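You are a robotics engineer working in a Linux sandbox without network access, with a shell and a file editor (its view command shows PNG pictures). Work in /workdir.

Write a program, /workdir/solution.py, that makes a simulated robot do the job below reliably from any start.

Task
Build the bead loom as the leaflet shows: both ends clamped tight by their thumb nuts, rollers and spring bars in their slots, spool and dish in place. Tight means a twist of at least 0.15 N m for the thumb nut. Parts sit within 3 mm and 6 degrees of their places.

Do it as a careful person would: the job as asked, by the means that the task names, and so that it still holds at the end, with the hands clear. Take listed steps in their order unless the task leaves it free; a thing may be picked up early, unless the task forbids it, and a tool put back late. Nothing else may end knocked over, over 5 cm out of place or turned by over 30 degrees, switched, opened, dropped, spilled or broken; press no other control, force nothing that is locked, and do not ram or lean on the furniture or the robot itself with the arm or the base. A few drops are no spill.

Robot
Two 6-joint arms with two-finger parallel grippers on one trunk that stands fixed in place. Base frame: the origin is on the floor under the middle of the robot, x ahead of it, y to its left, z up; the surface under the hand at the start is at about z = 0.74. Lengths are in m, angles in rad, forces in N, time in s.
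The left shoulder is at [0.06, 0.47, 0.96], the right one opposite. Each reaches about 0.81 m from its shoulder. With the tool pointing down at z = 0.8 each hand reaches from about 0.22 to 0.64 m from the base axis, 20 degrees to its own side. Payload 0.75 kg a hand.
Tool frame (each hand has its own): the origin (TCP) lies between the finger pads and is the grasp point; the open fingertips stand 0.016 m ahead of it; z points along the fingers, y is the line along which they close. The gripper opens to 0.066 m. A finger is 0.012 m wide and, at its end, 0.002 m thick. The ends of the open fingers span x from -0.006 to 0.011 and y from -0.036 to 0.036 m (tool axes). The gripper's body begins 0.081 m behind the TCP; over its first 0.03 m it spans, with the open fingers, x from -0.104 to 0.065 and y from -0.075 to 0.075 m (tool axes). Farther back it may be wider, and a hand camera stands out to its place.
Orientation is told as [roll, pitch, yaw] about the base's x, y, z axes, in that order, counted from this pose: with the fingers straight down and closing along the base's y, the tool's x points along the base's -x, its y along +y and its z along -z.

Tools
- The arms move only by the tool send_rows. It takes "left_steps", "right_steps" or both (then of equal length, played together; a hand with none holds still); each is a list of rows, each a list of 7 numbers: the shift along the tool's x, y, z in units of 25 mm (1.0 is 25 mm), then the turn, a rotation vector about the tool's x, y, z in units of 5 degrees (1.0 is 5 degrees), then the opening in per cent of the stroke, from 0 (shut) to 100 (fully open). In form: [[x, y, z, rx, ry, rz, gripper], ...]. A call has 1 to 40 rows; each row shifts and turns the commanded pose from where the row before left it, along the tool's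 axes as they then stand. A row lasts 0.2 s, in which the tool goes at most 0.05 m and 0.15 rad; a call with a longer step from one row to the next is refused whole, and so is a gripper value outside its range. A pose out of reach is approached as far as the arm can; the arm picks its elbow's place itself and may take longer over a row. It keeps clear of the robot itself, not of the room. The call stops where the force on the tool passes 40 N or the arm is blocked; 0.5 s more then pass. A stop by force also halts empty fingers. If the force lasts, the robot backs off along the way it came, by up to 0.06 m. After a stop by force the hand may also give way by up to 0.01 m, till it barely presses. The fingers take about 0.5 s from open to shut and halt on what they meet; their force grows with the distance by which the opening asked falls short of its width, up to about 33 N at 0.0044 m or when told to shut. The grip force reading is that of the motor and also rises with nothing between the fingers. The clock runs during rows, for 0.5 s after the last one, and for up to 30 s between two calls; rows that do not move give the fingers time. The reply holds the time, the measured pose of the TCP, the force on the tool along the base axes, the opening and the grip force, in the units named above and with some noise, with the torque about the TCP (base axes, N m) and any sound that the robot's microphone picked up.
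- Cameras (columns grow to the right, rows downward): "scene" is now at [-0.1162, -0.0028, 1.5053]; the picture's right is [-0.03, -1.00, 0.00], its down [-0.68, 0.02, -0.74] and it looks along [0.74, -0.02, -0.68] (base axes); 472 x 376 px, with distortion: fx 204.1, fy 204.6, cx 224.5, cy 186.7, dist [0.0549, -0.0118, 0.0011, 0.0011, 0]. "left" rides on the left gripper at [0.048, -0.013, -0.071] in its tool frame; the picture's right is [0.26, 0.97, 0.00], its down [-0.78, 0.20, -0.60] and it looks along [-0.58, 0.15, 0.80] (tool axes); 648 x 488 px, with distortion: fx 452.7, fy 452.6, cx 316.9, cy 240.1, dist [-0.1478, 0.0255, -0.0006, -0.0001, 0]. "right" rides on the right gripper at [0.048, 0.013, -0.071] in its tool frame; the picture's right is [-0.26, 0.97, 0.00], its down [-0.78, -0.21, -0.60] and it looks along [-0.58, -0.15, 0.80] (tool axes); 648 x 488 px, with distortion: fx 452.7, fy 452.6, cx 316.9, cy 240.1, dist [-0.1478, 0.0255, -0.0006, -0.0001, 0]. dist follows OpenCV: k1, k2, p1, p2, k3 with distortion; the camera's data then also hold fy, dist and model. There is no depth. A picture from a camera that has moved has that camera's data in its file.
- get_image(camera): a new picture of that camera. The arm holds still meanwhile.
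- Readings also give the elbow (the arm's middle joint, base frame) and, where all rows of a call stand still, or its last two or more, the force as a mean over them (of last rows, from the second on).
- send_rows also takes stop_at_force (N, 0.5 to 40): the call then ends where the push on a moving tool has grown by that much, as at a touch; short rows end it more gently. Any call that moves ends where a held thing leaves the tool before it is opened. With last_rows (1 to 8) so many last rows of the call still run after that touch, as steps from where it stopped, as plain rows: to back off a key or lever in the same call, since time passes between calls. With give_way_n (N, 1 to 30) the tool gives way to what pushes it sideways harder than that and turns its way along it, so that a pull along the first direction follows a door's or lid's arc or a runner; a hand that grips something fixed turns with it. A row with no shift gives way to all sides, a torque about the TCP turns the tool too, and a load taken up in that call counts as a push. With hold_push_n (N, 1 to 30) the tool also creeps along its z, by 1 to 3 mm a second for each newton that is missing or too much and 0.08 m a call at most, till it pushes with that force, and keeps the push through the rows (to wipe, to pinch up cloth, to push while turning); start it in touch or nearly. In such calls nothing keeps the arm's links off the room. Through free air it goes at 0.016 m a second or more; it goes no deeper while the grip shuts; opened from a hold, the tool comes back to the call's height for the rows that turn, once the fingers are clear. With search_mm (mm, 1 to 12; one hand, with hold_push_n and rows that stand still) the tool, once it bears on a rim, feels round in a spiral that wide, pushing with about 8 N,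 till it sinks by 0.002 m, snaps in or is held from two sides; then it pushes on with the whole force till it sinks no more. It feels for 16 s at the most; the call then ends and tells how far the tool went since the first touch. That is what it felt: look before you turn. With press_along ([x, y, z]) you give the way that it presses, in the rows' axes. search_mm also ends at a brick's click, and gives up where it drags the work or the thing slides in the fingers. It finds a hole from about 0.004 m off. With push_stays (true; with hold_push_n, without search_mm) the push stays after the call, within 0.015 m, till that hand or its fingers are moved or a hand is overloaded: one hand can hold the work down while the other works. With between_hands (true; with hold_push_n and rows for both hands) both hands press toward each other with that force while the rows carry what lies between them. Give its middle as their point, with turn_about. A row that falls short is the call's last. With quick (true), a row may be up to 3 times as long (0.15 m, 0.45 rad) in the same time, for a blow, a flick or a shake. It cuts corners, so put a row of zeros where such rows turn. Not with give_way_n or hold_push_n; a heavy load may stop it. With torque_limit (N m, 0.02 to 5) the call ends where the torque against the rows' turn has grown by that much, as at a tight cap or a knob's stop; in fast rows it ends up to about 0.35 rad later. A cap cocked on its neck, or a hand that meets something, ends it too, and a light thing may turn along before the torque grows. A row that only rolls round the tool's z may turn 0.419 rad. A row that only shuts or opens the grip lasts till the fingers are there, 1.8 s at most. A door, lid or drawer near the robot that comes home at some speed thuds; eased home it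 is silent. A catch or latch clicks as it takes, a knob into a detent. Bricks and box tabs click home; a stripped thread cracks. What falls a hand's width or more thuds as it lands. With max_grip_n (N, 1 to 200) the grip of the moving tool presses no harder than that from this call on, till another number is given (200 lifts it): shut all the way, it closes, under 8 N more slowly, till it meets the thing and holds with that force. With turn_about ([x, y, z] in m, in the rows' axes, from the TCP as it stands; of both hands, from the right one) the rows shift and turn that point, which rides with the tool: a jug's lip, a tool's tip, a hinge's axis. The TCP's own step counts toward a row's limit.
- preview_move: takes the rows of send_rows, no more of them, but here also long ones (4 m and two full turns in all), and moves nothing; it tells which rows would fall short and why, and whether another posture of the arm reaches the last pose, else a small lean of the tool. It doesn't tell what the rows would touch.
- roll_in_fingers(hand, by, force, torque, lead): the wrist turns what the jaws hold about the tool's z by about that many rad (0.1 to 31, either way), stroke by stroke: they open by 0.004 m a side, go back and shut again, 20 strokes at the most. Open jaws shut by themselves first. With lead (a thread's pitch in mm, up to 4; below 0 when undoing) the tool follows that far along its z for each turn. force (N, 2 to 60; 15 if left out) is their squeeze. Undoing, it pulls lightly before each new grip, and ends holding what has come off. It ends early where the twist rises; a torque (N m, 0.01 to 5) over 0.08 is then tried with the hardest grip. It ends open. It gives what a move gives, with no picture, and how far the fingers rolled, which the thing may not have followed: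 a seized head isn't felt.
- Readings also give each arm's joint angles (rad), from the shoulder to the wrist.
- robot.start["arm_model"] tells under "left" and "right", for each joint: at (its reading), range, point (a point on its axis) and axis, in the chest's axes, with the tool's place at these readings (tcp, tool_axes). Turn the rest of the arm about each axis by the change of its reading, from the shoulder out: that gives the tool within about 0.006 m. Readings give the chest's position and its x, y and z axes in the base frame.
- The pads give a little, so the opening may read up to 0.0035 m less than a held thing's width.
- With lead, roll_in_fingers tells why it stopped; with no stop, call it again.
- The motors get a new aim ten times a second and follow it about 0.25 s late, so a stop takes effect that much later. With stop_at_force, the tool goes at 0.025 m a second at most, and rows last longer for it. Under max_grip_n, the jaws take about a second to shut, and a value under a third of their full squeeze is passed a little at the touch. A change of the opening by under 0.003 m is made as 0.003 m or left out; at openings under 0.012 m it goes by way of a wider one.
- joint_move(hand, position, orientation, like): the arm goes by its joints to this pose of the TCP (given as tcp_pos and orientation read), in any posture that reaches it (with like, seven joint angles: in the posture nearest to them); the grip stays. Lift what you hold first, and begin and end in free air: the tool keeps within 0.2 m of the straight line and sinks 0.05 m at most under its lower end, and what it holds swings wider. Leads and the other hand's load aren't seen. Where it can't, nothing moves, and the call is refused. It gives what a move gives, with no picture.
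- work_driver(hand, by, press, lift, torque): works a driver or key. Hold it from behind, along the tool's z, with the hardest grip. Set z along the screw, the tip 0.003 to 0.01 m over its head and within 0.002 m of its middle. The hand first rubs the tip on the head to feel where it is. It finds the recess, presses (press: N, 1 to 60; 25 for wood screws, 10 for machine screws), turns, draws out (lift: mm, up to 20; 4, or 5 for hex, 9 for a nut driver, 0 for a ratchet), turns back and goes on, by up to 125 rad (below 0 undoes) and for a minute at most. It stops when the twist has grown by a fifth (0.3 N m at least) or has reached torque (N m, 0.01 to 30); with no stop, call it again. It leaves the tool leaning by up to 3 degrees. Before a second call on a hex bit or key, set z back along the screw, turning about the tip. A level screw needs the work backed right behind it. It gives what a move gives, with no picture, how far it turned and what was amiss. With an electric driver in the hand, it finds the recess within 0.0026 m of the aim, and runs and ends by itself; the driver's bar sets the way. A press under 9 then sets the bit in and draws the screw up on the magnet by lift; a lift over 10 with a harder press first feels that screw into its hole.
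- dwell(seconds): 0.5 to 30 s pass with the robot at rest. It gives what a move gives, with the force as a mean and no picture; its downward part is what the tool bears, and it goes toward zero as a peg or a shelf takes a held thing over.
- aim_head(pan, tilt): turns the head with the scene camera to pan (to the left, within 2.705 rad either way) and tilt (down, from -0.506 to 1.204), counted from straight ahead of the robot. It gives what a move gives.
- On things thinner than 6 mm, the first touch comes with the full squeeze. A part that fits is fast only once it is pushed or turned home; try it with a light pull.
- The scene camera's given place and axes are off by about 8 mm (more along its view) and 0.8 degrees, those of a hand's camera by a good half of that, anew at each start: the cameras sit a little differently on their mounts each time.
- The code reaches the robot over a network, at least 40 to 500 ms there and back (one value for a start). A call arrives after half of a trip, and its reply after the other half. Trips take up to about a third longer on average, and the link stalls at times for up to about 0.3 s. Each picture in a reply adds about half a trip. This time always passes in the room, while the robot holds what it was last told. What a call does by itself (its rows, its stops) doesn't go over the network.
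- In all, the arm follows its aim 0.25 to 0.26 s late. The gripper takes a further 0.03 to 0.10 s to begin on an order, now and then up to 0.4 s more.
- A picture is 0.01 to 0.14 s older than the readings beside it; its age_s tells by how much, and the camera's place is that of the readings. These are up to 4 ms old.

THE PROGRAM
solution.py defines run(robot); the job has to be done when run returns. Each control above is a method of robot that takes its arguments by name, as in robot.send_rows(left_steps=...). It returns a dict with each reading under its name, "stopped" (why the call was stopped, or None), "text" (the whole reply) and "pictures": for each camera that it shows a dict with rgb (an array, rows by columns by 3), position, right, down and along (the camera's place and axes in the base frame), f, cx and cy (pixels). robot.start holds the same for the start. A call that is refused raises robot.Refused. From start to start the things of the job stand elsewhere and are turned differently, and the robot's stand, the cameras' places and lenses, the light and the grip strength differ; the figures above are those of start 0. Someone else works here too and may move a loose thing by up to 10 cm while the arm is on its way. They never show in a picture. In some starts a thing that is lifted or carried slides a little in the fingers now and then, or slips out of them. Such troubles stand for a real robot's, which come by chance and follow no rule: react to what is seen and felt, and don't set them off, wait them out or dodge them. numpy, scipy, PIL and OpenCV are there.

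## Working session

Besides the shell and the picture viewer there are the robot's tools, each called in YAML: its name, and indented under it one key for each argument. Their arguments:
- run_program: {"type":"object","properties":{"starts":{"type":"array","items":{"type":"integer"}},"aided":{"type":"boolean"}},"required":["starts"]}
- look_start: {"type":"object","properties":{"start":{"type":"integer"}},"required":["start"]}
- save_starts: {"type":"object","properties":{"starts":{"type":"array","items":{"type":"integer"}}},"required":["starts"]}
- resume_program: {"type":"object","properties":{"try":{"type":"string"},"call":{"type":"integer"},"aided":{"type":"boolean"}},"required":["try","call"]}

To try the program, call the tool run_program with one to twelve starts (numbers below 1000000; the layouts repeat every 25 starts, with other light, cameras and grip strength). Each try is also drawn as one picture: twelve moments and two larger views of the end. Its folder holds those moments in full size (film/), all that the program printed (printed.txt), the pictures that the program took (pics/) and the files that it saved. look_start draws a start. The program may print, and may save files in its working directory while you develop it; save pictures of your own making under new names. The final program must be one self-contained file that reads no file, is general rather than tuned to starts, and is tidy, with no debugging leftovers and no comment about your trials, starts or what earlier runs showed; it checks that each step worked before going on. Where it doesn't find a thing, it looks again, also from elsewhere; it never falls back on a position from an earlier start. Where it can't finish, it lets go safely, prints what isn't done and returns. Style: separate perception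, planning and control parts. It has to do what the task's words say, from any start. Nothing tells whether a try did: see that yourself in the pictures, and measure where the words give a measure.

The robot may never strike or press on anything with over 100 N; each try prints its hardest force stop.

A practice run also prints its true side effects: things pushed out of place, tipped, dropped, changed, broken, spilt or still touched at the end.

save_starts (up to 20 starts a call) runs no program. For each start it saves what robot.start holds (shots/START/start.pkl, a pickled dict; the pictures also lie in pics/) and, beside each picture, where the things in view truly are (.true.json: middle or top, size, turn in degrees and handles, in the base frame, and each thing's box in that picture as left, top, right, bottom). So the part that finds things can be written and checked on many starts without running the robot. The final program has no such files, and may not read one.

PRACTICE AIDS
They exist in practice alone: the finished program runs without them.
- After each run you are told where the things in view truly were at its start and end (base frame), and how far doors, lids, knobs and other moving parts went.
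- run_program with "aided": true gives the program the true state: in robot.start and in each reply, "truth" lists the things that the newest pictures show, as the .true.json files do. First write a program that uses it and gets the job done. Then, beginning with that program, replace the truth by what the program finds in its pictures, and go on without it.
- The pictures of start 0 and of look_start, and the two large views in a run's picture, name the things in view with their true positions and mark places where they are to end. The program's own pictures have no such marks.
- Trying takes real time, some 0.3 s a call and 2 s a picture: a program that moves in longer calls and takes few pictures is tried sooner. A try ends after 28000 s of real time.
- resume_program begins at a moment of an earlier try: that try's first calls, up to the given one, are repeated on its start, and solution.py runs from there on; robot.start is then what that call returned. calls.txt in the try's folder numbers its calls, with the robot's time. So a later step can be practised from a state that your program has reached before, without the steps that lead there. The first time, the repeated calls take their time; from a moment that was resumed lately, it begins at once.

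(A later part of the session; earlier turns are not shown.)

```bash
cd /workdir && cat src/4_planning.py; cat dev/mk.py dev/m7.py dev/ed.py
```

```text
# ---------------------------------------------------------------------------------------------
# Planning: grips, free paths, viewpoints and the next move
# ---------------------------------------------------------------------------------------------

LOWEST = np.array([-2.4, -1.0, 0.38, -2.4, 0.25, -2.85])
HIGHEST = np.array([2.4, 1.405, 2.7, 2.4, 2.12, 2.85])
EASE = np.array([0.3, 0.12, 0.35, 1.2, 0.25, 0.4])
UPRIGHT_REACH = 0.56
SWING = 0.41
PADS = np.array([3.2 * MM, 0, 0])
PLATFORM = (0.18, 0.85)


class Setback(Exception):
    """A step didn't work out."""


def strain(joints):
    """0 for an easy posture, more toward the joints' limits, endless beyond them."""
    room = np.minimum(joints - LOWEST, HIGHEST - joints)
    cost = (np.maximum(0, 1 - room / EASE) ** 2).sum(-1) + 0.1 * joints[..., 3] ** 2 + 0.01 * joints[..., 5] ** 2
    return np.where(room.min(-1) < 0, np.inf, cost)


class Grip:
    """The tool's pose on a part: the pads meet the point, depth behind their tips, leaning about
    the line along which they close. Risk is the cost of a grip so far from the part's hole
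    that it would swivel in the fingers if it missed its pin."""

    def __init__(self, point, depth, lean=0, yaw=0, sideways=3.4, cost=0.0, risk=0.0):
        self.local = (shift(*np.multiply(point, MM)) @ spin(yaw * DEG * Z) @ spin(-lean * DEG * Y)
                      @ pose(TOOL_DOWN) @ shift(-sideways * MM, 0, (depth - 16) * MM))
        self.cost, self.risk = cost + (lean / 45) ** 2 + 0.3 * (lean < 0), risk


LEANS = (-45, -30, -15, 0, 10, 20, 28, 35, 40, 45, 50, 55)
ROD_GRIPS = [Grip((along, 0, 0), 5, lean, cost=abs(along) / 20)
             for along, lean in ((0, 0), (3, 8), (-3, -8), (6, 15), (-6, -15), (9, 22), (11, 28))]
END_STANCES = list(itertools.product((-15, 0, 12, 24, 35), (0, 180)))
GRIPS = {"end": [Grip((-33, 0, 6.5), 3.5, *stance) for stance in END_STANCES]
         + [Grip((12, 0, 30), 5, *stance, risk=6) for stance in END_STANCES],
         "nut": [Grip((0, 0, 10.5), 3, lean, sideways=3.4 if lean else 2) for lean in LEANS],
         "spool": [Grip((0, 0, 21), 4, lean) for lean in LEANS],
         "dish": [Grip((0, 0, 15), 3.5, lean) for lean in LEANS],
         "roller": ROD_GRIPS, "bar": ROD_GRIPS}
WIDTHS = {"end": 0.0577, "nut": 0.0257, "spool": 0.027, "dish": 0.0498, "roller": 0.016, "bar": 0.0108}

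# The poses in which each kind looks the same.
TURNS = [spin(angle * DEG * Z) for angle in range(0, 360, 10)]
ROLLS = [spin(angle * DEG * X) @ spin(yaw * Z) for angle in range(-36, 37, 9) for yaw in (0, np.pi)]
ALIKE = {"end": np.eye(4)[None], "nut": np.array(TURNS), "dish": np.array(TURNS), "spool": np.array(TURNS),
         "roller": np.array(ROLLS), "bar": np.array(ROLLS)}


def opening_for(kind):
    """How far the fingers are open on their way to and from a part."""
    return min(FULL_OPENING, WIDTHS[kind] + (9 if kind in RODS else 12) * MM)


def hand_bodies(tool, width):
    return [(fingers(width), tool), (HOUSING, tool)]


def separation(first, first_frame, second, second_frame, enough):
    """A lower bound on the distance between two shapes, exact only where it is under enough."""
    between = inverse(first_frame) @ second_frame
    apart = np.linalg.norm(carry(between, second.middle) - first.middle) - first.radius - second.radius
    if apart > enough:
        return apart
    return min(first.gap(carry(between, second.probes)).min(), second.gap(carry(inverse(between), first.probes)).min())


def clearance(world, bodies, ignored=(), enough=0.025, table=True):
    """How far the bodies, as (shape, pose) pairs, stay from everything else."""
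    gaps = [enough]
    for shape, frame in bodies:
        points = carry(frame, shape.hull)
        gaps += [world.clutter.gap(points).min(), (points[:, ::2] - PLATFORM).max(1).min()]
        gaps += [points[:, 2].min() - TABLE] * table
        gaps += [separation(thing.shape, thing.frame, shape, frame, enough)
                 for thing in world.things if thing not in ignored]
    return min(gaps)


def crowding(gap):
    return 1.5 * max(0, 1 - gap / (10 * MM)) ** 2 if gap > MM else np.inf


def cheapest(costs, surcharge, most=40):
    """The least total and its index, where the surcharge is only worked out for promising entries."""
    best = np.inf, None
    for index in np.argsort(costs)[:most]:
        if costs[index] >= best[0]:
            break
        best = min(best, (costs[index] + surcharge(index), index), key=lambda entry: entry[0])
    return best


def plan_stance(world, arm, thing, frame, local, rise=0.035):
    """The cost of holding a thing at a frame with the tool at local, and the best look-alike frame."""
    frames = frame @ ALIKE[thing.kind]
    tools = frames @ local
    above = arm.calibration.joints(raised(tools, rise))
    costs = strain(arm.calibration.joints(tools)) + 3 * tools[:, 2, 1] ** 2 + np.where(above[:, 2] < 0.2, np.inf, 0)

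    def surcharge(index):
        bodies = hand_bodies(tools[index], opening_for(thing.kind))
        if separation(thing.shape, frames[index], *bodies[1], MM) < MM:
            return np.inf
        return crowding(clearance(world, bodies, [thing]))

    cost, index = cheapest(costs, surcharge)
    return cost, None if index is None else frames[index]


class Move:
    """One arm takes a thing with a grip and puts it on a seat."""

    def __init__(self, cost=np.inf, arm=None, thing=None, grip=None, seat=None):
        self.cost, self.arm, self.thing, self.grip, self.seat = cost, arm, thing, grip, seat


def best_of(moves):
    return min(moves, key=lambda move: move.cost, default=Move())


def grips_at(world, arm, thing, frame):
    """The cost of each grip with which the arm can hold a thing at a frame."""
    costs = {grip: plan_stance(world, arm, thing, frame, grip.local)[0] for grip in GRIPS[thing.kind]}
    return {grip: cost for grip, cost in costs.items() if cost < np.inf}


def link(arm, thing, seat, takes, puts):
    reach = max(0, np.linalg.norm(seat.frame[:2, 3] - arm.kinematics.shoulder[:2]) - 0.35)
    return best_of(Move(takes[grip] + puts[grip] + grip.cost + grip.risk * bool(seat.host) + reach, arm, thing, grip, seat)
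                   for grip in takes if grip in puts)


def table_spots(world, thing, first, second, spacing=0.02, count=10):
    """Free places on the table within the reach of two arms, the likeliest first."""
    places = np.mgrid[0.22:0.68:0.015, -0.42:0.42:0.015].reshape(2, -1).T
    spans = [np.linalg.norm(places - arm.kinematics.shoulder[:2], axis=1) for arm in (first, second)]
    costs = 12 * np.maximum(0, spans[0] - 0.55) + 40 * np.maximum(0, spans[1] - 0.55)
    costs += np.linalg.norm(places - world.board.frame[:2, 3], axis=1)
    points = np.c_[places, np.full(len(places), TABLE + 5 * MM)]
    rooms = [other.shape.gap(carry(inverse(other.frame), points)) for other in world.things if other is not thing]
    room = np.min(rooms + [world.clutter.gap(points), places[:, 0] - PLATFORM[0]], 0) - WIDTHS[thing.kind] / 2
    costs += np.where(room < 0.012, np.inf, 25 * np.maximum(0, 0.045 - room))
    for _ in range(count):
        place = places[costs.argmin()]
        if costs.min() == np.inf:
            break
        costs[np.linalg.norm(places - place, axis=1) < spacing] = np.inf
        for yaw in {"end": range(0, 360, 30), "roller": range(0, 180, 45), "bar": range(0, 180, 45)}.get(thing.kind, [0]):
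            frame = level(*place, TABLE, yaw * DEG) @ RESTS.get(thing.kind, [np.eye(4)])[0]
            if clearance(world, [(thing.shape, frame)], [thing], table=False) > 0.012:
                yield Seat(thing.kind, None, frame, 8 * MM)


def plan_spot(world, arm):
    """Where the arm best puts down what it holds."""
    spots = list(table_spots(world, arm.held, arm, arm))
    if not spots:
        raise Setback(f"no free place for the {arm.held.kind}")
    return min(spots, key=lambda spot: plan_stance(world, arm, arm.held, spot.frame, inverse(arm.hold))[0])


def plan_move(world, arms, things, seats):
    """The best way to get one of the things toward one of the seats: straight there, or else to
    a spot on the table where it can be taken anew."""
    takes = {(arm, thing): grips_at(world, arm, thing, levelled(thing)) for arm in arms for thing in things}
    puts = {(arm, seat): grips_at(world, arm, things[0], seat.frame) for arm in arms for seat in seats}
    best = best_of(link(arm, thing, seat, takes[arm, thing], puts[arm, seat])
                   for arm in arms for thing in things for seat in seats)
    detour = 2.5
    for (spacing, bearable), (first, thing), second in itertools.product(((0.02, 4), (0.06, 8)), takes, arms):
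        if best.cost < bearable or not takes[first, thing] or not any(puts[second, seat] for seat in seats):
            continue
        for spot in table_spots(world, thing, first, second, spacing):
            move = link(first, thing, spot, takes[first, thing], grips_at(world, first, thing, spot.frame))
            if move.cost + detour < best.cost:
                again = grips_at(world, second, thing, spot.frame)
                move.cost += detour + best_of(link(second, thing, seat, again, puts[second, seat]) for seat in seats).cost
                move.cost += 2 - 80 * clearance(world, [(thing.shape, spot.frame)], [thing], table=False)
                best = best_of([best, move])
    return best


def plan_tightening(arms, nut):
    """The arm that turns a nut best, and its tool's pose on the nut's seat. The fingers stand
    across the loom, and swing to either side short of the end's posts."""
    options = [(arm, Grip((0, 0, 10.5), 4.5, yaw=yaw, sideways=PADS[0] / MM).local) for arm in arms for yaw in (0, 180)]
    swings = np.array([spin(angle * Z) for angle in (-SWING, SWING)])
    costs = [strain(arm.calibration.joints(nut.seat.frame @ local @ swings)).max() for arm, local in options]
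    return options[np.argmin(costs)] if min(costs) < np.inf else None


def between(start, end, share):
    return nudge(start, share * offset(start, end))


def plan_slide(world, arms, worth):
    """Where to slide the board, held by a mounted end, so that the arm beside the rack reaches all
    its seats from above and the other reaches its middle. Gives the arm that slides, the end, its
    grip and the board's new pose, or None if no slide gains as much as it has to be worth."""
    board, riders = world.board, [world.board] + world.riders(world.board)
    rack = (world.all("rack") + [board])[0].frame[:2, 3]
    near, far = sorted((arm.kinematics.shoulder[:2] for arm in arms), key=lambda place: np.linalg.norm(place - rack))
    steps = np.mgrid[-0.18:0.181:0.015, -0.24:0.241:0.015, -60:61:7.5].reshape(3, -1).T * [1, 1, DEG]
    middles, yaws = board.frame[:2, 3] + steps[:, :2], yaw_of(board.frame) + steps[:, 2]
    seats = middles[:, None] + np.array([-0.125, 0.125])[:, None] * np.c_[np.cos(yaws), np.sin(yaws)][:, None]
    costs = 40 * np.maximum(0, np.linalg.norm(seats - near, axis=2) - UPRIGHT_REACH).sum(1)
    costs += 8 * np.maximum(0, np.linalg.norm(middles - far, axis=1) - 0.66)
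    travel = np.linalg.norm(steps * [1, 1, 0.1], axis=1)
    present = costs[travel.argmin()]
    if present < worth or not world.seated("end"):
        return None
    loom = [(rider.shape, inverse(board.frame) @ rider.frame) for rider in riders]
    least = min(0.02, clearance(world, [(shape, board.frame @ local) for shape, local in loom], riders, table=False))
    takes = {(arm, end, grip): cost + grip.cost for arm in arms for end in world.seated("end")
             for grip, cost in grips_at(world, arm, end, end.frame).items()}

    def stations(index):
        goal = level(*middles[index], board.frame[2, 3], yaws[index])
        return np.array([between(board.frame, goal, share) for share in (1, 0.75, 0.5, 0.25)])

    def grip_costs(frames):
        return {(arm, end, grip): cost + strain(arm.calibration.joints(frames @ end.seat.local @ grip.local)).max()
                for (arm, end, grip), cost in takes.items()}

    def surcharge(index):
        frames, gaps = stations(index), []
        cost = 0.2 * min(grip_costs(frames).values(), default=np.inf)
        for frame in frames[:4 * (cost < np.inf)]:
            gaps.append(clearance(world, [(shape, frame @ local) for shape, local in loom], riders, 0.04, False))
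            if gaps[-1] < least - MM:
                return np.inf
        return cost + 15 * (0.04 - max(gaps[:1], default=0))

    cost, index = cheapest(costs + 2 * travel, surcharge, 2500)
    if cost > present - worth / 2:
        return None
    grips = grip_costs(stations(index))
    return *min(grips, key=grips.get), stations(index)[0]


def plan_path(world, arm, goal):
    """Postures from the arm's own to the goal, over an arch that is just high enough."""
    def gap(joints):
        tool = arm.calibration.tool(joints)
        bodies = hand_bodies(tool, arm.width) + ([(arm.held.shape, tool @ arm.hold)] if arm.held else [])
        return clearance(world, bodies, [arm.held])

    start, best = arm.joints, (-np.inf, None)
    count = int(np.abs(goal - start) @ [30, 30, 20, 10, 10, 5]) + 3
    line = np.linspace(start, goal, count)
    ends = gap(start), gap(goal)
    for lift in (0, 0.04, 0.08, 0.13, 0.2, 0.3, 0.45):
        ceiling = max(start[1], goal[1]) - lift
        arch = line.copy()
        arch[:, 1] = np.minimum(line[:, 1], ceiling) if lift < 0.1 else line[:, 1] - lift
        arch[:, 4] = np.clip(line[:, 4] + (line[:, 1] - arch[:, 1]) * np.cos(line[:, 3]), LOWEST[4], HIGHEST[4])
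        needs = np.minimum(0.022, np.minimum(*(end + 0.01 * np.arange(count)[::way] for end, way in zip(ends, (1, -1)))))
        spare = min(gap(joints) - need for joints, need in zip(arch, needs))
        if spare > best[0] + MM:
            best = spare, [arch, line[-1:]] if lift else [line]
        if spare > -MM:
            break
    return best[1]


# A line of sight, in the camera's axes, that passes clear of the fingers.
SIGHT = unit(np.array([0.03, -0.22, 1.0]))


def aimed(arm, rotation, point, span):
    """The tool's pose with this orientation from which its camera has a point in clear sight."""
    return pose(rotation, point - rotation @ carry(arm.calibration.mount, span * SIGHT))


def plan_view(world, arm, point, span, rotation=None, used=()):
    """A posture from which to look at a point: near a given orientation of the tool, or else
    unlike the postures used before. None if there is none."""
    rotations = [turn(yaw * DEG * Z) @ turn(-lean * DEG * Y) @ turn(roll * DEG * X) @ TOOL_DOWN
                 for yaw in range(0, 360, 20) for lean in (-30, -15, 0, 15, 30) for roll in (-20, 0, 20)]
    if rotation is not None:
        rotations += [rotation @ turn(lean * DEG * Y) for lean in range(-12, 13, 3)]
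    tools = np.array([aimed(arm, each, point, span) for each in rotations])
    joints = arm.calibration.joints(tools)
    costs = strain(joints)
    if rotation is None:
        steepness = -(tools[:, :3, :3] @ arm.calibration.mount[:3, :3] @ SIGHT)[:, 2]
        costs += 4 * (1 - steepness) ** 2 + 0.1 * np.linalg.norm(joints - arm.joints, axis=1)
        costs += sum(2 * np.exp(-np.linalg.norm((joints - each) * [2, 2, 2, 2, 2, 0.7], axis=1) ** 2) for each in used)
    else:
        costs = 0.1 * costs + np.linalg.norm(tools[:, :3, :3] - rotation, axis=(1, 2))
    _, index = cheapest(costs, lambda index: 2 * crowding(clearance(world, hand_bodies(tools[index], FULL_OPENING)) / 2.5))
    return None if index is None else joints[index]


def plan_peek(world, arm, seat, tool):
    """A posture near the tool's pose, and turned alike, from which the seat's host shows well past
    the thing in the hand. None if there is none."""
    view = copy.copy(arm.view)
    view.place(arm.calibration, fingers(arm.width))
    fitter = world.fitter(view, seat.host.kind, seat.host)
    fitter.blockers = [(shape, frame) for shape, frame in fitter.blockers if frame is not arm.held.frame]
    fitter.mask = view.clear & ~view.silhouette(arm.held.shape, view.tool @ arm.hold, 12)
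    steps = np.mgrid[-0.125:0.13:0.025, -0.125:0.13:0.025, 0:0.11:0.05].reshape(3, -1).T
    tools = np.array([shift(*step) @ tool for step in steps])
    joints = arm.calibration.joints(tools)

    def surcharge(index):
        view.camera = tools[index] @ arm.calibration.mount
        bodies = hand_bodies(tools[index], arm.width) + [(arm.held.shape, tools[index] @ arm.hold)]
        if clearance(world, bodies, [arm.held]) < 0.015:
            return np.inf
        return fitter.doubt(seat.host.frame, seat.frame[:3, 3]) / MM

    _, index = cheapest(2.5 * np.linalg.norm(steps, axis=1) + 0.1 * strain(joints), surcharge, len(steps))
    return None if index is None else joints[index]
"""mk.py MAIN [TRY CALL]: builds solution.py with hooks"""
import sys,glob,pickle,base64
s=''.join(open(f).read() for f in sorted(glob.glob('/workdir/src/*.py')))
if len(sys.argv)>1:
    s+=open('/workdir/dev/hooks.py').read()
    ck=None
    if len(sys.argv)>2:
        n=int(sys.argv[3]);ck=(n,base64.b64encode(pickle.load(open(glob.glob(f'/workdir/runs/{sys.argv[2]}*')[0]+'/log.pkl','rb'))[1][n]).decode())
    s+='\nRESUME=%r\n'%(ck,)+open(sys.argv[1]).read()
open('/workdir/solution.py','w').write(s);compile(s,'solution.py','exec')
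PATIENCE=5
_run=run;_B=Builder.__init__
def run(robot):
    robot=Spy(robot)
    if RESUME:
        b=restore(robot,*RESUME);b.robot=robot
        Builder.__init__=lambda s,r:s.__dict__.update(b.__dict__)
    try: _run(robot);say('finished',echo=True)
    except Exception: say(traceback.format_exc()[-500:],echo=True)
    dump()
import glob
def sub(n,a,b):
    f=glob.glob(f'/workdir/src/{n}_*')[0] if isinstance(n,int) else n
    s=open(f).read();assert s.count(a)==1,(f,a,s.count(a));open(f,'w').write(s.replace(a,b))
def cut(n,a,b,new):
    """replace from the start of a up to the start of b (or the end if b is None)"""
    f=glob.glob(f'/workdir/src/{n}_*')[0] if isinstance(n,int) else n
    s=open(f).read();assert s.count(a)==1,(f,a,s.count(a));i=s.index(a);j=len(s) if b is None else s.index(b,i+1);open(f,'w').write(s[:i]+new+s[j:])
```

```bash
cd /workdir && sed -n 264,314p src/3_perception.py; cat dev/hooks.py; cat dev/show.py; cat dev/multi.py; ls dev; nproc
```

```text
            best = max(best, again, key=lambda match: match.merit)
        return best


def find_mount(view, told):
    """The camera's place on the gripper, from the outline of the open fingers; None if unclear."""
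    view.camera = told
    fitter, guess = Fitter(view, fingers(FULL_OPENING)), Guess(np.eye(4), 6 * MM, 0.4 * DEG)
    for _ in range(30):
        match = fitter.refine(shift(*fitter.chance.normal(0, 4 * MM, 3)), guess, (30, 20, 12, 8, 5, 3, 2))
        if match.edges > 0.9:
            return inverse(match.frame) @ told
    return None


class Calibration:
    """Where one arm's tool and camera truly are, given what its motors read."""

    # Joint offsets, shift and tilt of the shoulder, shift and turn of the camera.
    SPREAD = np.r_[[1.1 * DEG] * 3, [3 * DEG] * 3, [4 * MM] * 3, [0.15 * DEG] * 2, [0.3 * MM] * 3, [0.2 * DEG] * 3]

    def __init__(self, hand, mount):
        self.kinematics = Kinematics(hand)
        self.first_mount = mount
        self.assume(np.zeros(len(self.SPREAD)))

    def assume(self, scaled):
        self.scaled, values = scaled, scaled * self.SPREAD
        self.offsets, shoulder = values[:6], shift(*self.kinematics.shoulder)
        self.base = nudge(shoulder, np.r_[values[6:11], 0]) @ inverse(shoulder)
        self.mount = nudge(self.first_mount, values[11:])

    def remount(self, mount):
        self.first_mount = mount
        self.assume(self.scaled)

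    def tool(self, joints):
        return self.base @ self.kinematics.forward(joints + self.offsets)

    def joints(self, tools):
        return self.kinematics.solve(inverse(self.base) @ tools) - self.offsets


class Sighting:
    """A free fit of a thing that lay level at a known height; equal keys mean it lay unmoved."""

    def __init__(self, view, match, key, height):
        self.hand, self.joints, self.key, self.height = view.hand, view.joints, key, height
        self.frame, self.seen = match.frame, inverse(view.camera) @ match.frame
        lever = np.eye(6)
        lever[:3, 3:] = np.cross(np.eye(3), match.frame[:3, 3] - view.camera[:3, 3]).T


# ---- development hooks ----
import pickle,base64,zlib,time,traceback
np.set_printoptions(precision=2,suppress=True,linewidth=200)
LOG=[];STATE={'n':0,'t':0,'txt':[]}
def say(*a,echo=False):
    s='%d %.0fs '%(STATE['n'],STATE['t'])+' '.join(str(x) for x in a);STATE['txt'].append(s)
    if echo: print(s)
class Spy:
    def __init__(s,robot): s.__dict__['r']=robot
    def __getattr__(s,k):
        v=getattr(s.r,k)
        if not callable(v) or k=='Refused': return v
        def f(**kw):
            STATE['n']+=1;r=v(**kw);STATE['t']=r.get('t',STATE['t'])
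            if k=='get_image': STATE['pic']=STATE['n']
            elif k!='send_rows' or r.get('stopped') or r.get('sound') or 'sound' in r['text']: say(k,{a:b for a,b in kw.items() if 'steps' not in a and a not in('like','position','orientation')},'stopped:',r.get('stopped'),'' if k=='joint_move' else [l for l in r['text'].split('\n') if not l.startswith(('left_','right_','chest','head','t:'))])
            return r
        return f
LOOMS={'loom'+''.join(map(str,s)):draw_loom(s) for s in[(),(0,),(1,),(0,1)]}
def kind_of(sh): return [k for k,v in {**SHAPES,**LOOMS}.items() if v is sh][0]
def wrap_(cls,name,after=None,before=None):
    f=getattr(cls,name)
    def g(self,*a,**k):
        if before: before(self,*a,**k)
        r=f(self,*a,**k)
        if after: after(self,r,*a,**k)
        return r
    setattr(cls,name,g)
U6=np.r_[[MM]*3,[DEG]*3]
def _look(arm,v): v.no=STATE['pic'];v.width=arm.width
wrap_(Arm,'look',_look)
def _match(f,m,g,*a,**k):
    v=f.view;held=f.mask is v.covered
    LOG.append(dict(tag='fit',no=v.no,hand=v.hand,kind=kind_of(f.shape),camera=v.camera,tool=v.tool,joints=v.joints,width=v.width,tint=v.tint,guess=g.frame,spread=g.spread,axes=g.axes,frame=m.frame,merit=m.merit,held=held,blockers=[(kind_of(s),T) for s,T in f.blockers[:len(f.blockers)-held]]))
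    say('  fit',v.no,kind_of(f.shape),'held'*held,'m%.2f e%.2f p%.2f s%.2f'%(m.merit,m.edges,m.paint,m.sight),g.axes.T@offset(g.frame,m.frame)/U6)
wrap_(Fitter,'match',_match)
def _follow(arm,r,legs,*a,**k):
    g=legs[-1][-1];T=arm.calibration.tool(g)
    LOG.append(dict(tag='go',n=STATE['n'],hand=arm.hand,goal=g,q=arm.joints,aim=arm.aim,heading=arm.heading,force=arm.reply[arm.hand+'_ft_force'],t=STATE['t']))
    say('  go',arm.hand[0],arm.tool[:3,3]*1e3,'err',offset(T,arm.tool)/U6,'F',arm.reply[arm.hand+'_ft_force'],'w%.1f'%(arm.width*1e3))
wrap_(Arm,'follow',_follow)
wrap_(Arm,'grip',lambda arm,r,o:say('  grip %.1f -> %.1f'%(o*1e3,arm.width*1e3),arm.reply[arm.hand+'_gripper_force'],arm.tool[:3,3]*1e3))
wrap_(Arm,'ratchet',lambda arm,r,*a:say('  ratchet',a[1:],'twist',r,'w%.1f'%(arm.width*1e3),arm.reply[arm.hand+'_gripper_force'],arm.tool[:3,3]*1e3))
_cal=calibrate
def calibrate(c,S):
    e=_cal(c,S);say('  cal',e.round(1));return e
def _desc(x):
    if isinstance(x,(Thing,Seat)): return '%s%s'%(x.kind,(x.frame[:3,3]*1e3).round(1))
    if isinstance(x,Arm): return x.hand
    if isinstance(x,Move): return '%s %s->%s cost %.1f lean %.0f'%(x.arm.hand,_desc(x.thing),_desc(x.seat),x.cost,np.degrees(np.arcsin(x.grip.local[0,2])))
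    return ''
for _n in('take','lift','release','bring','insert','slide_board','carry_out','tighten','search','inspect','recover','confirm'):
    if hasattr(Builder,_n): wrap_(Builder,_n,before=(lambda n:lambda b,*a,**k:say(n.upper(),*map(_desc,a)))(_n))
wrap_(Builder,'advance',before=lambda b:checkpoint(b))
def print(*a,_p=print):
    if a[0]=='setback:': say('SETBACK',*a[1:]);_p(STATE['txt'][-1][:110])
    else: _p(*a)
def checkpoint(b):
    def enc(o):
        if isinstance(o,Shape): return kind_of(o)
        if isinstance(o,Spy): return 'robot'
        if isinstance(o,View): return 'view:'+o.hand
    import io;f=io.BytesIO();p=pickle.Pickler(f);p.persistent_id=lambda o:enc(o) or ('class:'+o.__name__ if isinstance(o,type) and globals().get(o.__name__) is o and o.__name__ in OWN else None);p.dump(b)
    STATE.setdefault('ck',{})[STATE['n']]=zlib.compress(f.getvalue());say('CHECKPOINT')
OWN=('Builder','Arm','World','Thing','Seat','Clutter','Calibration','Kinematics','Sighting','Grip','Move')
def restore(robot,n,data):
    import io;u=pickle.Unpickler(io.BytesIO(zlib.decompress(base64.b64decode(data))))
    u.persistent_load=lambda k:robot if k=='robot' else None if k.startswith('view:') else globals()[k[6:]] if k.startswith('class:') else {**SHAPES,**LOOMS}[k]
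    STATE['n']=n;b=u.load()
    if 'patch' in globals(): patch(b)
    return b
def dump():
    open('log.txt','w').write('\n'.join(STATE['txt'])+'\n');pickle.dump((LOG,STATE.get('ck',{})),open('log.pkl','wb'))
"""show.py TRY [picture numbers]: overlays of the fits"""
from lib import *
def getview(d,no,e=None):
    calls=[int(l.split()[0]) for l in open(d+'/calls.txt') if 'get_image' in l];fs=[f for f in sorted(glob.glob(f'{d}/pics/*.png'),key=lambda f:int(f.split('/')[-1].split('_')[0])) if '/000_' not in f]
    f=fs[calls.index(no)-len(calls)];p=json.load(open(f[:-4]+'.json'));p['rgb']=cv2.imread(f)[...,::-1].copy();v=View(p)
    if e: v.hand=e['hand'];v.joints=e['joints'];v.tool=e['tool'];v.camera=e['camera'];v.gripper=fingers(e['width']);v.tint=e['tint'];v.clear=v.covered&~v.silhouette(v.gripper,v.tool,4)
    return v
def fitter_of(v,e): return Fitter(v,SHAPES[e['kind']],[(SHAPES[k],T) for k,T in e['blockers']],e['held'])
def guess_of(e): return Guess(e['guess'],e['spread'][:3],e['spread'][3:],e['axes'][:3,:3])
def loadrun(t):
    d=glob.glob(f'/workdir/runs/{t}*')[0];return d,pickle.load(open(d+'/log.pkl','rb'))[0]
if __name__=='__main__':
    d,L=loadrun(sys.argv[1]);F=[e for e in L if e['tag']=='fit'];args=sys.argv[2:];sc=1
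    if args and args[0].startswith('x'): sc=float(args.pop(0)[1:])
    nos=list(map(int,args)) or sorted({e['no'] for e in F});ims=[];lab=[]
    for no in nos:
        E=[e for e in F if e['no']==no];v=getview(d,no,E[0] if E else None);im=np.uint8(np.clip(cv2.resize(v.image,None,fx=sc,fy=sc,interpolation=cv2.INTER_CUBIC),0,255))
        for e in sorted(E,key=lambda e:e['merit']):
            if e['merit']>.4 or e['merit']==max(x['merit'] for x in E if x['kind']==e['kind']):
                v.camera=e['camera'];drawfit(v,SHAPES[e['kind']],e['frame'],im,sc,(0,255,0) if e['merit']>GOOD[e['kind']] else (255,0,0),fitter_of(v,e))
        ims.append(im);lab.append(no)
    n=len(ims);cols=1 if n==1 else 2 if n<=4 else 3 if n<=9 else 4 if n<=16 else 5
    montage(ims,cols,labels=lab,scale=min(1,2100/(cols*ims[0].shape[1])))
"""multi.py TRY:no TRY:no ...: overlays from several runs"""
from show import *
ims=[];lab=[];sc=1
for a in sys.argv[1:]:
    if a[0]=='x': sc=float(a[1:]);continue
    t,ns=a.split(':');d,L=loadrun(t)
    for no in map(int,ns.split(',')):
        E=[e for e in L if e['tag']=='fit' and e['no']==no];v=getview(d,no,E[0] if E else None);im=np.uint8(np.clip(cv2.resize(v.image,None,fx=sc,fy=sc,interpolation=cv2.INTER_CUBIC),0,255))
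        for e in sorted(E,key=lambda e:e['merit']):
            if e['merit']>.45 or e['merit']==max(x['merit'] for x in E if x['kind']==e['kind']):
                v.camera=e['camera'];drawfit(v,SHAPES[e['kind']],e['frame'],im,sc,(0,255,0) if e['merit']>GOOD[e['kind']] else (255,0,0),fitter_of(v,e))
        ims.append(im);lab.append(f'{t}:{no}')
n=len(ims);cols=1 if n==1 else 2 if n<=4 else 3 if n<=9 else 4
montage(ims,cols,labels=lab,scale=min(1,2100/(cols*ims[0].shape[1])))
an1.py
an10.py
an11.py
an12.py
an13.py
an14.py
an15.py
an2.py
an3.py
an4.py
an5.py
an6.py
an7.py
an8.py
an9.py
base.py
dry.py
e1.py
e2.py
e3.py
e4.py
e5.py
e6.py
ed.py
fr.py
geo.py
hooks.py
kin.py
layouts.py
lib.py
m1.py
m10.py
m11.py
m12.py
m13.py
m14.py
m15.py
m2.py
m3.py
m4.py
m5.py
m6.py
m7.py
m8.py
m9.py
mk.py
mont.py
multi.py
plot.py
show.py
2
```

```bash
cd /workdir && grep -v CHECKPOINT runs/024_start10/log.txt | sed -n 1,400p | awk '{print substr($0,1,170)}' | grep -n -i -B6 -A6 "setback" | head -120
```

```text
(no output)
```

```bash
cd /workdir && ls runs | tail -30; ls runs/024_start10; grep -n -B14 -A14 "SETBACK" runs/024_start10/log.txt | cut -c1-170 | head -120
```

```text
016_start2
017_start2
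018_start1
018_start3
018_start4
018_start5
019_start0
019_start10
019_start11
019_start15
019_start17
019_start6
019_start7
019_start8
020_start6
021_start6
022_start6
023_start0
024_start10
024_start12
024_start13
024_start14
024_start16
024_start6
024_start7
024_start8
025_start6
026_start6
027_start6
028_start6
calls.txt
film
film.png
log.pkl
log.txt
pics
printed.txt
solution.py
410-326 765s   ratchet (1, 0.0327, 28) twist 0.14 w25.0 25.3 [501.49 108.69 791.2 ]
411-327 768s   ratchet (1, 0.0327, 28) twist 0.13 w25.0 25.9 [500.86 107.69 791.31]
412-328 769s   grip 37.7 -> 38.0 0.0 [502.16 106.69 793.46]
413-329 769s   fit 329 nut held m0.70 e0.70 p0.90 s1.00 [ 1.01 -0.07 -3.55 -0.63  0.85 -0.  ]
414-330 772s   ratchet (1, 0.0327, 28) twist 0.17 w25.0 25.7 [501.57 106.79 793.16]
415-331 775s   ratchet (1, 0.0327, 28) twist 0.16 w25.0 25.1 [503.06 106.99 793.03]
416-332 778s   ratchet (1, 0.0327, 28) twist 0.15 w25.0 25.5 [502.3  108.89 789.8 ]
417-333 781s   ratchet (1, 0.0327, 28) twist 0.17 w25.0 25.3 [501.48 108.49 790.1 ]
418-334 782s   grip 37.7 -> 38.0 0.1 [501.48 107.99 790.21]
419-335 784s   go l [505.21 104.37 856.89] err [ 3.44 -4.59  4.99 -0.52 -0.99 -0.19] F [7.5, -6.2, -3.4] w38.0
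420-335 784s CONFIRM left nut[499.2 107.  769.9]
421-336 785s   go l [485.52  76.48 875.69] err [-2.14 -7.72  3.12 -0.31 -0.23 -0.82] F [0.6, 0.2, -5.1] w66.0
422-337 785s   fit 337 loom01  m0.76 e0.79 p0.89 s0.43 [ 0.29  0.67 -0.47 -0.14 -0.37 -0.22]
423-337 785s   fit 337 nut  m0.93 e0.93 p0.86 s1.00 [ 0.54  0.27 -2.51  1.67 -3.55 -0.03]
424:337 785s SETBACK the nut doesn't get tight
425-337 785s RECOVER
426-339 788s   grip 66.0 -> 66.0 0.1 [487.69  74.71 882.39]
427-340 788s   go l [487.79  74.61 882.49] err [ 0.1 -0.1  0.1 -0.  -0.  -0. ] F [-12.8, 11.7, -0.8] w66.0
428-341 789s joint_move {'hand': 'left'} stopped: None 
429-341 789s CHECKPOINT
430-341 789s SLIDE_BOARD right end[368.2   6.1 759.2]  
431-341 789s TAKE right end[368.2   6.1 759.2] 
432-342 793s   go l [317.04 383.7  998.73] err [-2.96  3.7  -1.27 -0.23 -0.49 -0.25] F [6.4, -3.0, 3.0] w66.0
433-343 797s   go r [334.32 -12.95 895.28] err [-3.9   0.4  -1.29  0.08  0.05  0.81] F [-6.4, -11.9, -0.9] w65.7
434-344 797s   fit 344 end  m0.68 e0.68 p0.96 s0.89 [-0.7  -1.13  0.69 -0.03 -0.05 -0.3 ]
435-345 798s   go r [362.77  -1.11 862.68] err [ 2.1  -0.89 -1.21  0.02  0.01 -0.17] F [-8.7, -12.9, -0.1] w65.7
436-346 800s   go r [361.78  -2.43 843.97] err [ 1.1  -2.22 -2.92 -0.47  0.29 -0.11] F [2.0, 2.6, 2.5] w65.7
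437-347 801s   go r [360.88  -1.62 844.37] err [ 0.2  -1.41 -2.52 -0.4   0.2  -0.1 ] F [6.9, 11.3, -2.7] w65.7
438-348 802s   go r [360.96  -0.42 847.07] err [ 0.29 -0.2   0.18  0.1  -0.07 -0.09] F [9.5, 15.8, -1.2] w65.7
--
662-518 1068s   go r [ 484.76 -220.34  801.64] err [-0.39  0.8   0.19  0.27 -0.07 -0.36] F [6.3, 6.5, -5.4] w65.7
663-519 1068s   fit 519 dish  m0.73 e0.73 p0.70 s1.00 [ 1.9   0.35  1.31  0.13 -0.24 -0.01]
664-520 1070s   go r [ 515.71 -227.85  796.67] err [ 0.24 -2.8  -1.42 -0.08  0.29 -0.68] F [-3.5, -3.5, 3.5] w61.7
665-521 1072s   go r [ 522.47 -226.45  781.7 ] err [-0.86 -0.01 -1.38 -0.07  0.37 -0.26] F [-6.2, -4.5, 3.2] w61.7
666-522 1072s   go r [ 528.82 -227.24  771.76] err [ 0.4   0.09 -1.59 -0.02  0.04  0.22] F [-7.0, -3.8, 3.1] w61.7
667-523 1073s   go r [ 531.19 -226.82  769.25] err [ 0.45  0.92  0.31  0.26 -0.12  0.21] F [-6.6, -4.9, 3.3] w61.7
668-524 1075s   grip 0.0 -> 48.8 32.6 [ 532.4  -226.72  769.37]
669-524 1075s LIFT right dish[ 533.6 -228.2  741.3]
670-525 1076s   go r [ 533.12 -226.49  798.31] err [ 0.72  0.23 -1.06 -0.04  0.08 -0.21] F [0.7, 1.2, -5.9] w48.8
671-525 1076s BRING right dish[399.4 106.7 753.3]
672-526 1086s   go r [396.8  105.63 829.92] err [-2.47  0.34  1.56  0.07 -0.13  0.49] F [-0.8, -0.9, 1.6] w48.8
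673-527 1086s   fit 527 dish held m0.57 e0.57 p0.77 s1.00 [-0.65 -0.54  0.1   0.2  -0.92 -0.1 ]
674-527 1086s   fit 527 loom01  m0.43 e0.61 p0.91 s0.12 [ 0.04  1.74 -0.81 -0.29 -0.54 -0.56]
675-527 1086s   fit 527 loom01  m0.42 e0.60 p0.91 s0.12 [ 0.09  1.79 -0.88 -0.31 -0.58 -0.58]
676:527 1086s SETBACK the board isn't where it was
677-527 1086s RECOVER
678-528 1091s   go r [397.09 103.35 866.65] err [ 0.29 -2.28 -3.35 -0.43 -0.14 -0.19] F [1.0, 1.1, -4.7] w48.8
679-529 1092s joint_move {'hand': 'right'} stopped: None 
680-529 1092s SEARCH 
681-530 1097s   go r [ 319.14 -379.66 1002.36] err [-0.86  0.34  2.36 -0.17 -0.42 -0.  ] F [5.9, 3.3, 0.9] w48.5
682-531 1099s   go l [348.65 160.84 977.85] err [-2.39 -1.31 -0.54 -0.17 -0.28 -0.02] F [-5.6, 5.4, -0.9] w65.7
683-532 1099s   fit 532 loom01  m0.73 e0.73 p0.68 s0.75 [   1.44   10.53    0.72   -0.02   -0.07 -146.04]
684-532 1099s   fit 532 loom01  m0.69 e0.73 p0.57 s0.75 [-0.1   0.14  0.18  0.02  0.02 -0.02]
685-532 1099s BRING right dish[ 460. -120.  740.]
686-533 1106s   go l [ 320.81  381.48 1000.29] err [ 0.81  1.48  0.29 -0.16 -0.18  0.25] F [5.5, -2.9, 0.9] w65.7
687-534 1109s   go r [ 456.37 -119.7   803.71] err [-2.    0.15 -2.17 -0.56  0.49 -0.08] F [-4.9, -6.3, 2.9] w48.5
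688-535 1109s   fit 535 dish held m0.42 e0.42 p0.82 s0.97 [-0.3   0.03  0.31 -0.28 -0.16  0.14]
689-536 1111s   go r [ 459.57 -120.99  787.53] err [ 1.54 -1.21 -0.48  0.07  0.12 -0.03] F [2.4, 1.8, 3.3] w48.5
690-537 1111s   fit 537 dish held m0.53 e0.53 p0.82 s0.98 [ 0.07  0.18 -0.16 -0.24  0.05  0.12]
--
702-545 1122s   go r [ 412.2  -128.19  799.69] err [-1.59  0.66 -1.52 -0.1   0.27 -0.04] F [6.1, 8.0, -4.3] w66.0
703-546 1122s   fit 546 dish  m0.67 e0.67 p0.72 s1.00 [ 1.06  1.13  1.32  0.22 -1.06 -0.02]
704-547 1124s   go r [ 443.39 -123.66  797.73] err [ 0.57 -1.58 -0.67 -0.03  0.01 -0.31] F [-5.0, -6.2, 2.0] w62.0
705-548 1125s   go r [ 450.32 -121.8   783.56] err [-0.36 -1.1   0.17  0.03  0.22 -0.18] F [-4.7, -5.5, 3.2] w62.0
706-549 1126s   go r [ 456.29 -120.61  772.84] err [ 0.36 -0.84 -0.52 -0.13  0.02 -0.15] F [-5.9, -5.2, 3.1] w62.0
707-550 1127s   go r [ 458.27 -119.8   768.93] err [ 0.03 -0.43 -0.02 -0.13  0.03 -0.15] F [-4.2, -5.5, 4.0] w62.0
708-551 1129s   grip 0.0 -> 48.4 32.8 [ 458.96 -119.11  769.33]
709-551 1129s LIFT right dish[ 461.1 -118.9  741.3]
710-552 1130s   go r [ 458.81 -119.67  798.36] err [-0.15 -0.56 -0.97 -0.35  0.13  0.  ] F [0.6, -0.1, -5.9] w48.4
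711-552 1130s BRING right dish[399.2 106.9 753.7]
712-553 1139s   go r [398.17 105.67 827.08] err [-0.82  0.88 -1.62 -0.4   0.46  0.25] F [-9.6, -14.4, 1.1] w47.9
713-554 1139s   fit 554 dish held m0.60 e0.60 p0.73 s0.97 [ 1.17 -0.41  1.37 -0.07 -1.76  0.03]
714-554 1139s   fit 554 loom01  m0.44 e0.64 p0.82 s0.11 [ 0.03  0.9   0.07  0.21 -0.81 -0.39]
715-554 1139s   fit 554 loom01  m0.44 e0.64 p0.89 s0.12 [ 0.27  1.11 -0.12 -0.17 -0.44 -0.49]
716:554 1139s SETBACK the board isn't where it was
717-554 1139s RECOVER
718-555 1144s   go r [398.05 104.4  866.62] err [-0.12 -1.27 -3.38 -0.2  -0.26 -0.19] F [0.9, 1.4, -5.2] w47.9
719-556 1145s joint_move {'hand': 'right'} stopped: None 
720-556 1145s SEARCH 
721-557 1149s   go r [ 318.13 -380.57  999.93] err [-1.87 -0.57 -0.07 -0.16  0.07 -0.  ] F [5.7, 2.5, 0.9] w47.9
722-558 1153s   go l [386.55 109.15 995.52] err [ 2.51 -1.69  0.22 -0.32 -0.02 -0.05] F [-8.5, 10.3, -4.7] w65.7
723-559 1153s   fit 559 loom01  m0.50 e0.64 p0.44 s0.87 [-54.12 -38.6    0.23  -0.12   0.11  33.88]
724-559 1153s   fit 559 loom01  m0.55 e0.65 p0.49 s0.87 [ 0.02  0.11  0.22  0.02  0.02 -0.01]
725-559 1153s BRING right dish[415. -75. 740.]
726-560 1160s   go l [318.13 377.08 999.34] err [-1.87 -2.92 -0.66  0.03  0.15  0.07] F [6.4, -4.2, 2.2] w65.7
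727-561 1164s   go r [413.6  -70.51 814.37] err [-0.5   4.34  6.56  0.95 -0.15  0.01] F [-4.9, -6.7, 1.9] w47.9
728-562 1164s   fit 562 dish held m0.47 e0.47 p0.81 s0.97 [-0.12 -0.   -0.03 -0.18 -0.13  0.09]
729-563 1166s   go r [414.51 -72.54 792.02] err [ 0.48  2.23  2.29  0.54 -0.53  0.33] F [0.8, 1.6, 3.1] w47.9
730-564 1166s   fit 564 dish held m0.50 e0.50 p0.81 s0.97 [ 0.03  0.   -0.05 -0.03  0.02  0.02]
```

```bash
cd /workdir && for s in 6 7 8 10 12 13 14 16; do echo "== $s"; grep -E "ratchet|TIGHTEN|SETBACK|CONFIRM.*nut" runs/024_start$s/log.txt | awk '{ if ($3=="ratchet") printf "%s%s ", $8, ($4=="(1,"?"*":""); else printf "\n%s %s: ", $1,$3 }' | grep -v "^$" | cut -c1-330; echo; done; cat dev/m15.py
```

```text
== 6
205 CONFIRM: 
207 TIGHTEN: 0.07 0.1 0.08 0.0 0.07 0.01 0.11 0.0 0.07 0.1 0.09 0.03 0.05 0.07 0.08 0.08 0.17 0.21* 0.15* 0.18* 0.21* 0.24* 
255 CONFIRM: 
271 SETBACK: 
352 CONFIRM: 
354 TIGHTEN: 0.04 -0.03 0.06 0.02 0.04 0.01 0.05 0.05 0.05 0.03 0.09 0.0 -0.01 0.06 0.03 0.02 0.14 0.16* 0.11* 0.12* 0.05 
409 CONFIRM: 
411 SETBACK: 
415 TIGHTEN: 
428 SETBACK: 
432 TIGHTEN: 0.11 0.14 0.15* 0.14* 0.21* 0.16* 0.11* 0.13* 0.14* 0.1* 0.16* 0.14* 0.15* 0.11* 0.2* 0.15* 0.09* 0.12* 0.07 0.14 0.16* 0.12* 0.11* 0.13 0.15* 0.11* 0.12* 0.14 0.11* 0.13* 0.17* 0.14* 0.1* 0.07* 0.14 0.14* 0.14* 0.19* 0.09* 0.1* 
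514 CONFIRM: 
516 SETBACK: 
520 TIGHTEN: 0.14 0.18* 0.14* 0.08* 0.14* 0.1* 0.14* 0.11* 0.19* 0.18* 0.15* 0.12* 0.12* 0.13 0.18* 0.17* 0.14* 0.18* 0.14* 0.14* 0.09* 0.13* 0.08* 0.19* 0.1* 0.1* 0.13 0.1* 0.18* 0.11* 0.17* 0.14* 0.13* 0.16* 0.19* 0.11* 0.12* 0.19 0.16* 0.17* 
593 CONFIRM: 
595 SETBACK: 
599 TIGHTEN: 0.21 0.21* 0.17* 0.16* 0.21* 0.23* 0.16* 
623 CONFIRM: 

== 7
205 CONFIRM: 
207 TIGHTEN: 0.08 0.03 0.09 0.02 0.04 0.04 0.01 0.03 0.04 0.09 0.04 0.05 0.01 0.09 0.07 0.07 0.18 0.17* 0.18* 0.22* 0.17* 0.19* 0.17* 
263 CONFIRM: 
287 CONFIRM: 
311 TIGHTEN: 0.01 0.04 0.06 0.0 0.04 0.02 0.07 0.02 0.03 -0.01 0.03 0.01 0.04 0.04 0.03 0.05 0.08 0.15 0.15* 0.11* 0.17* 0.13* 0.17* 0.17* 0.17* 0.19* 0.19* 
373 CONFIRM: 
528 CONFIRM: 

== 8
127 CONFIRM: 
129 TIGHTEN: 0.06 -0.01 0.02 -0.01 0.03 0.01 0.08 0.07 0.0 0.0 0.03 0.02 0.03 0.01 0.01 -0.06 0.23 0.2* 0.28* -0.06* 
174 CONFIRM: 
176 SETBACK: 
180 TIGHTEN: 0.19 0.13* 0.17* 0.25* 0.21* 0.25* 0.23* 
203 CONFIRM: 
226 CONFIRM: 
228 TIGHTEN: -0.01 0.03 0.02 0.02 0.03 0.0 0.12 0.07 0.11 0.08 0.0 0.01 0.06 0.1 -0.01 0.03 0.06 0.21 0.19* 0.18* 0.21* 0.2* 0.17* 0.21* 
277 CONFIRM: 
463 CONFIRM: 
467 CONFIRM: 

== 10
171 CONFIRM: 
173 TIGHTEN: 0.04 0.06 0.06 0.06 0.05 0.04 0.06 0.04 0.07 0.03 0.05 0.02 0.06 0.03 0.04 0.02 0.17 0.2* 0.2* 0.17* 0.16* 0.25* 0.17* 
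226 CONFIRM: 
249 CONFIRM: 
251 TIGHTEN: 0.04 -0.02 0.01 0.03 0.07 0.04 0.04 0.01 0.03 0.08 0.06 0.06 0.01 0.02 0.02 -0.03 0.1 0.04 0.1 0.08 0.07 0.13 0.1* 0.13* 0.15* 0.12* 0.15* 0.17* 0.14* 0.16* 0.2* 0.12* 0.16* 0.18* 0.14* 0.13* 0.17* 0.16* 0.15* 0.17* 
335 CONFIRM: 
337 SETBACK: 
366 TIGHTEN: 0.12 0.13 0.18* 0.1* 0.21* 0.22* 0.19* 0.22* 
393 CONFIRM: 
527 SETBACK: 
554 SETBACK: 
603 CONFIRM: 

== 12
63 SETBACK: 
191 SETBACK: 
197 SETBACK: 
225 CONFIRM: 
227 TIGHTEN: 0.03 0.03 0.05 0.02 0.07 0.07 0.08 0.09 0.1 0.03 0.07 0.01 0.04 0.09 0.03 0.06 0.0 0.18 0.14* 0.18* 0.18* 0.16* 0.14* 0.12* 0.23* 
290 CONFIRM: 
315 CONFIRM: 
317 TIGHTEN: 0.0 -0.01 0.0 0.01 0.04 0.05 -0.02 0.03 0.02 0.04 0.02 0.01 0.08 0.0 0.07 0.05 0.39 0.2* 0.16* 0.26* 0.17* 
366 CONFIRM: 
517 CONFIRM: 

== 13
163 CONFIRM: 
165 TIGHTEN: 0.06 0.07 0.01 0.09 0.05 0.04 0.12 0.13 0.07* -0.04* 0.08 0.07 0.01 0.06 0.07 0.09 0.12 0.24 0.27* 0.16* 0.25* 0.2* 
219 CONFIRM: 
242 CONFIRM: 
244 TIGHTEN: 0.02 0.11 0.05 0.08 -0.02 0.06 0.12 0.06 0.01 0.11 0.08 0.05 0.09 0.05 0.11 0.09 0.23 0.19* 0.31* 0.32* 
291 CONFIRM: 
354 SETBACK: 
417 SETBACK: 
430 SETBACK: 
443 SETBACK: 
520 SETBACK: 
524 SETBACK: 

== 14
154 CONFIRM: 
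156 TIGHTEN: 0.03 -0.02 0.02 0.06 0.03 0.05 0.08 0.06 0.03 0.06 0.08 0.07 0.07 0.09 0.1 0.02 0.14 0.21* 0.24* 0.24* 0.27* 
199 CONFIRM: 
227 CONFIRM: 
229 TIGHTEN: 0.04 0.01 0.03 0.03 0.08 0.09 0.04 0.03 0.07 0.05 0.06 0.0 0.01 0.04 0.06 0.06 0.07 0.16 0.22* 0.22* 0.31* 0.32* 
285 CONFIRM: 
450 CONFIRM: 
456 CONFIRM: 

== 16
170 CONFIRM: 
172 TIGHTEN: 0.1 0.04 0.03 0.06 0.1 0.08 0.05 0.02 0.07 0.0 0.06 0.04 0.07 0.03 0.12 0.09 0.17 0.29* 0.27* 0.27* 
215 CONFIRM: 
241 CONFIRM: 
243 TIGHTEN: 0.0 0.05 0.03 0.0 0.04 0.04 0.03 0.02 0.08 0.03 -0.01 0.03 0.04 0.08 0.02 0.06 0.23 0.35* 0.34* 0.4* 
290 CONFIRM: 
453 CONFIRM: 

def truth(arm):
    r=arm.robot.get_image(camera=arm.hand);T=r['truth'];T=T['things'] if isinstance(T,dict) else T
    p=arm.tool[:3,3];n=min([t for t in T if t['name']=='thumb nut'],key=lambda t:np.linalg.norm(t['centre']-p));b=[t for t in T if t['name']=='bead loom board'][0]
    return n,b
def run(robot):
    global PADS
    robot=Spy(robot);b=restore(robot,*RESUME);W=b.world
    try:
        nut=[n for n in W.seated('nut') if not n.tight][0];arm,local=plan_tightening(b.arms,nut)
        stance=lambda:levelled(nut.seat)@local
        def yaw():
            N,B=truth(arm);return (N['yaw']-B['yaw'])%360,B['yaw']
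        def centre():
            arm.grip(opening_for('nut'));W.follow_nut(arm.look(),nut)
        def stroke(tool,kind,**opt):
            goal=arm.calibration.joints(tool@shift(*PADS)@spin(SWING*Z)@shift(*-PADS))
            arm.heading,arm.opening=np.zeros(6),.0327 if kind!='wide' else .042
            arm.aim=goal+arm.lead(goal);rows=arm.rows_to([arm.aim],.012)
            R=lambda a:arm.row(spin(a*Z))
            rows+=[arm.row(),R(-SWING),R(-SWING),arm.row()];arm.opening=0
            if kind=='plain': rows+=[arm.row(),R(SWING),R(SWING)]
            if kind=='slow': rows+=[arm.row()]+[R(SWING/16)]*32
            if kind=='jerk': rows+=[arm.row()]+[R(SWING/4),arm.row(),arm.row(),arm.row()]*8
            arm.send(rows,max_grip_n=200,turn_about=PADS.tolist(),**opt)
            for bias in arm.biases.values(): bias[:5]+=.3*np.clip(goal-arm.joints,-.015,.015)[:5]
            p=carry(inverse(arm.tool)@levelled(nut.seat),[0,0,0])/MM
            return '%.2f x%.1f t%.1f w%.1f %d/%d'%(arm.reply[arm.hand+'_moment'][2],p[0],p[2]-16,arm.width*1e3,*yaw())
        arm.ratchet(stance(),5,.0327,200);print(yaw())
        about=lambda v:shift(3.2*MM,0,11.5*MM)@spin(v)@shift(-3.2*MM,0,-11.5*MM)
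        I=np.eye(4)
        for name,T,kind in [('plain',I,'plain')]+[('slow',I,'slow')]*2+[('jerk',I,'jerk')]*2+[('slow',I,'slow')]*2:
            out=[]
            for k in range(3):
                if k==0 or arm.width<.0243: centre()
                try: out.append(stroke(stance()@T,kind))
                except Setback as e:
                    out.append('STOP');arm.grip(opening_for('nut'));arm.go(raised(stance(),.06));arm.regain_track();b.refit(b.look_at(arm,nut.middle,.17,stance()[:3,:3]),W.board);b.approach(arm,nut,stance())
            print(name,' | '.join(out))
    except Exception: say(traceback.format_exc()[-500:],echo=True)
    dump()
```

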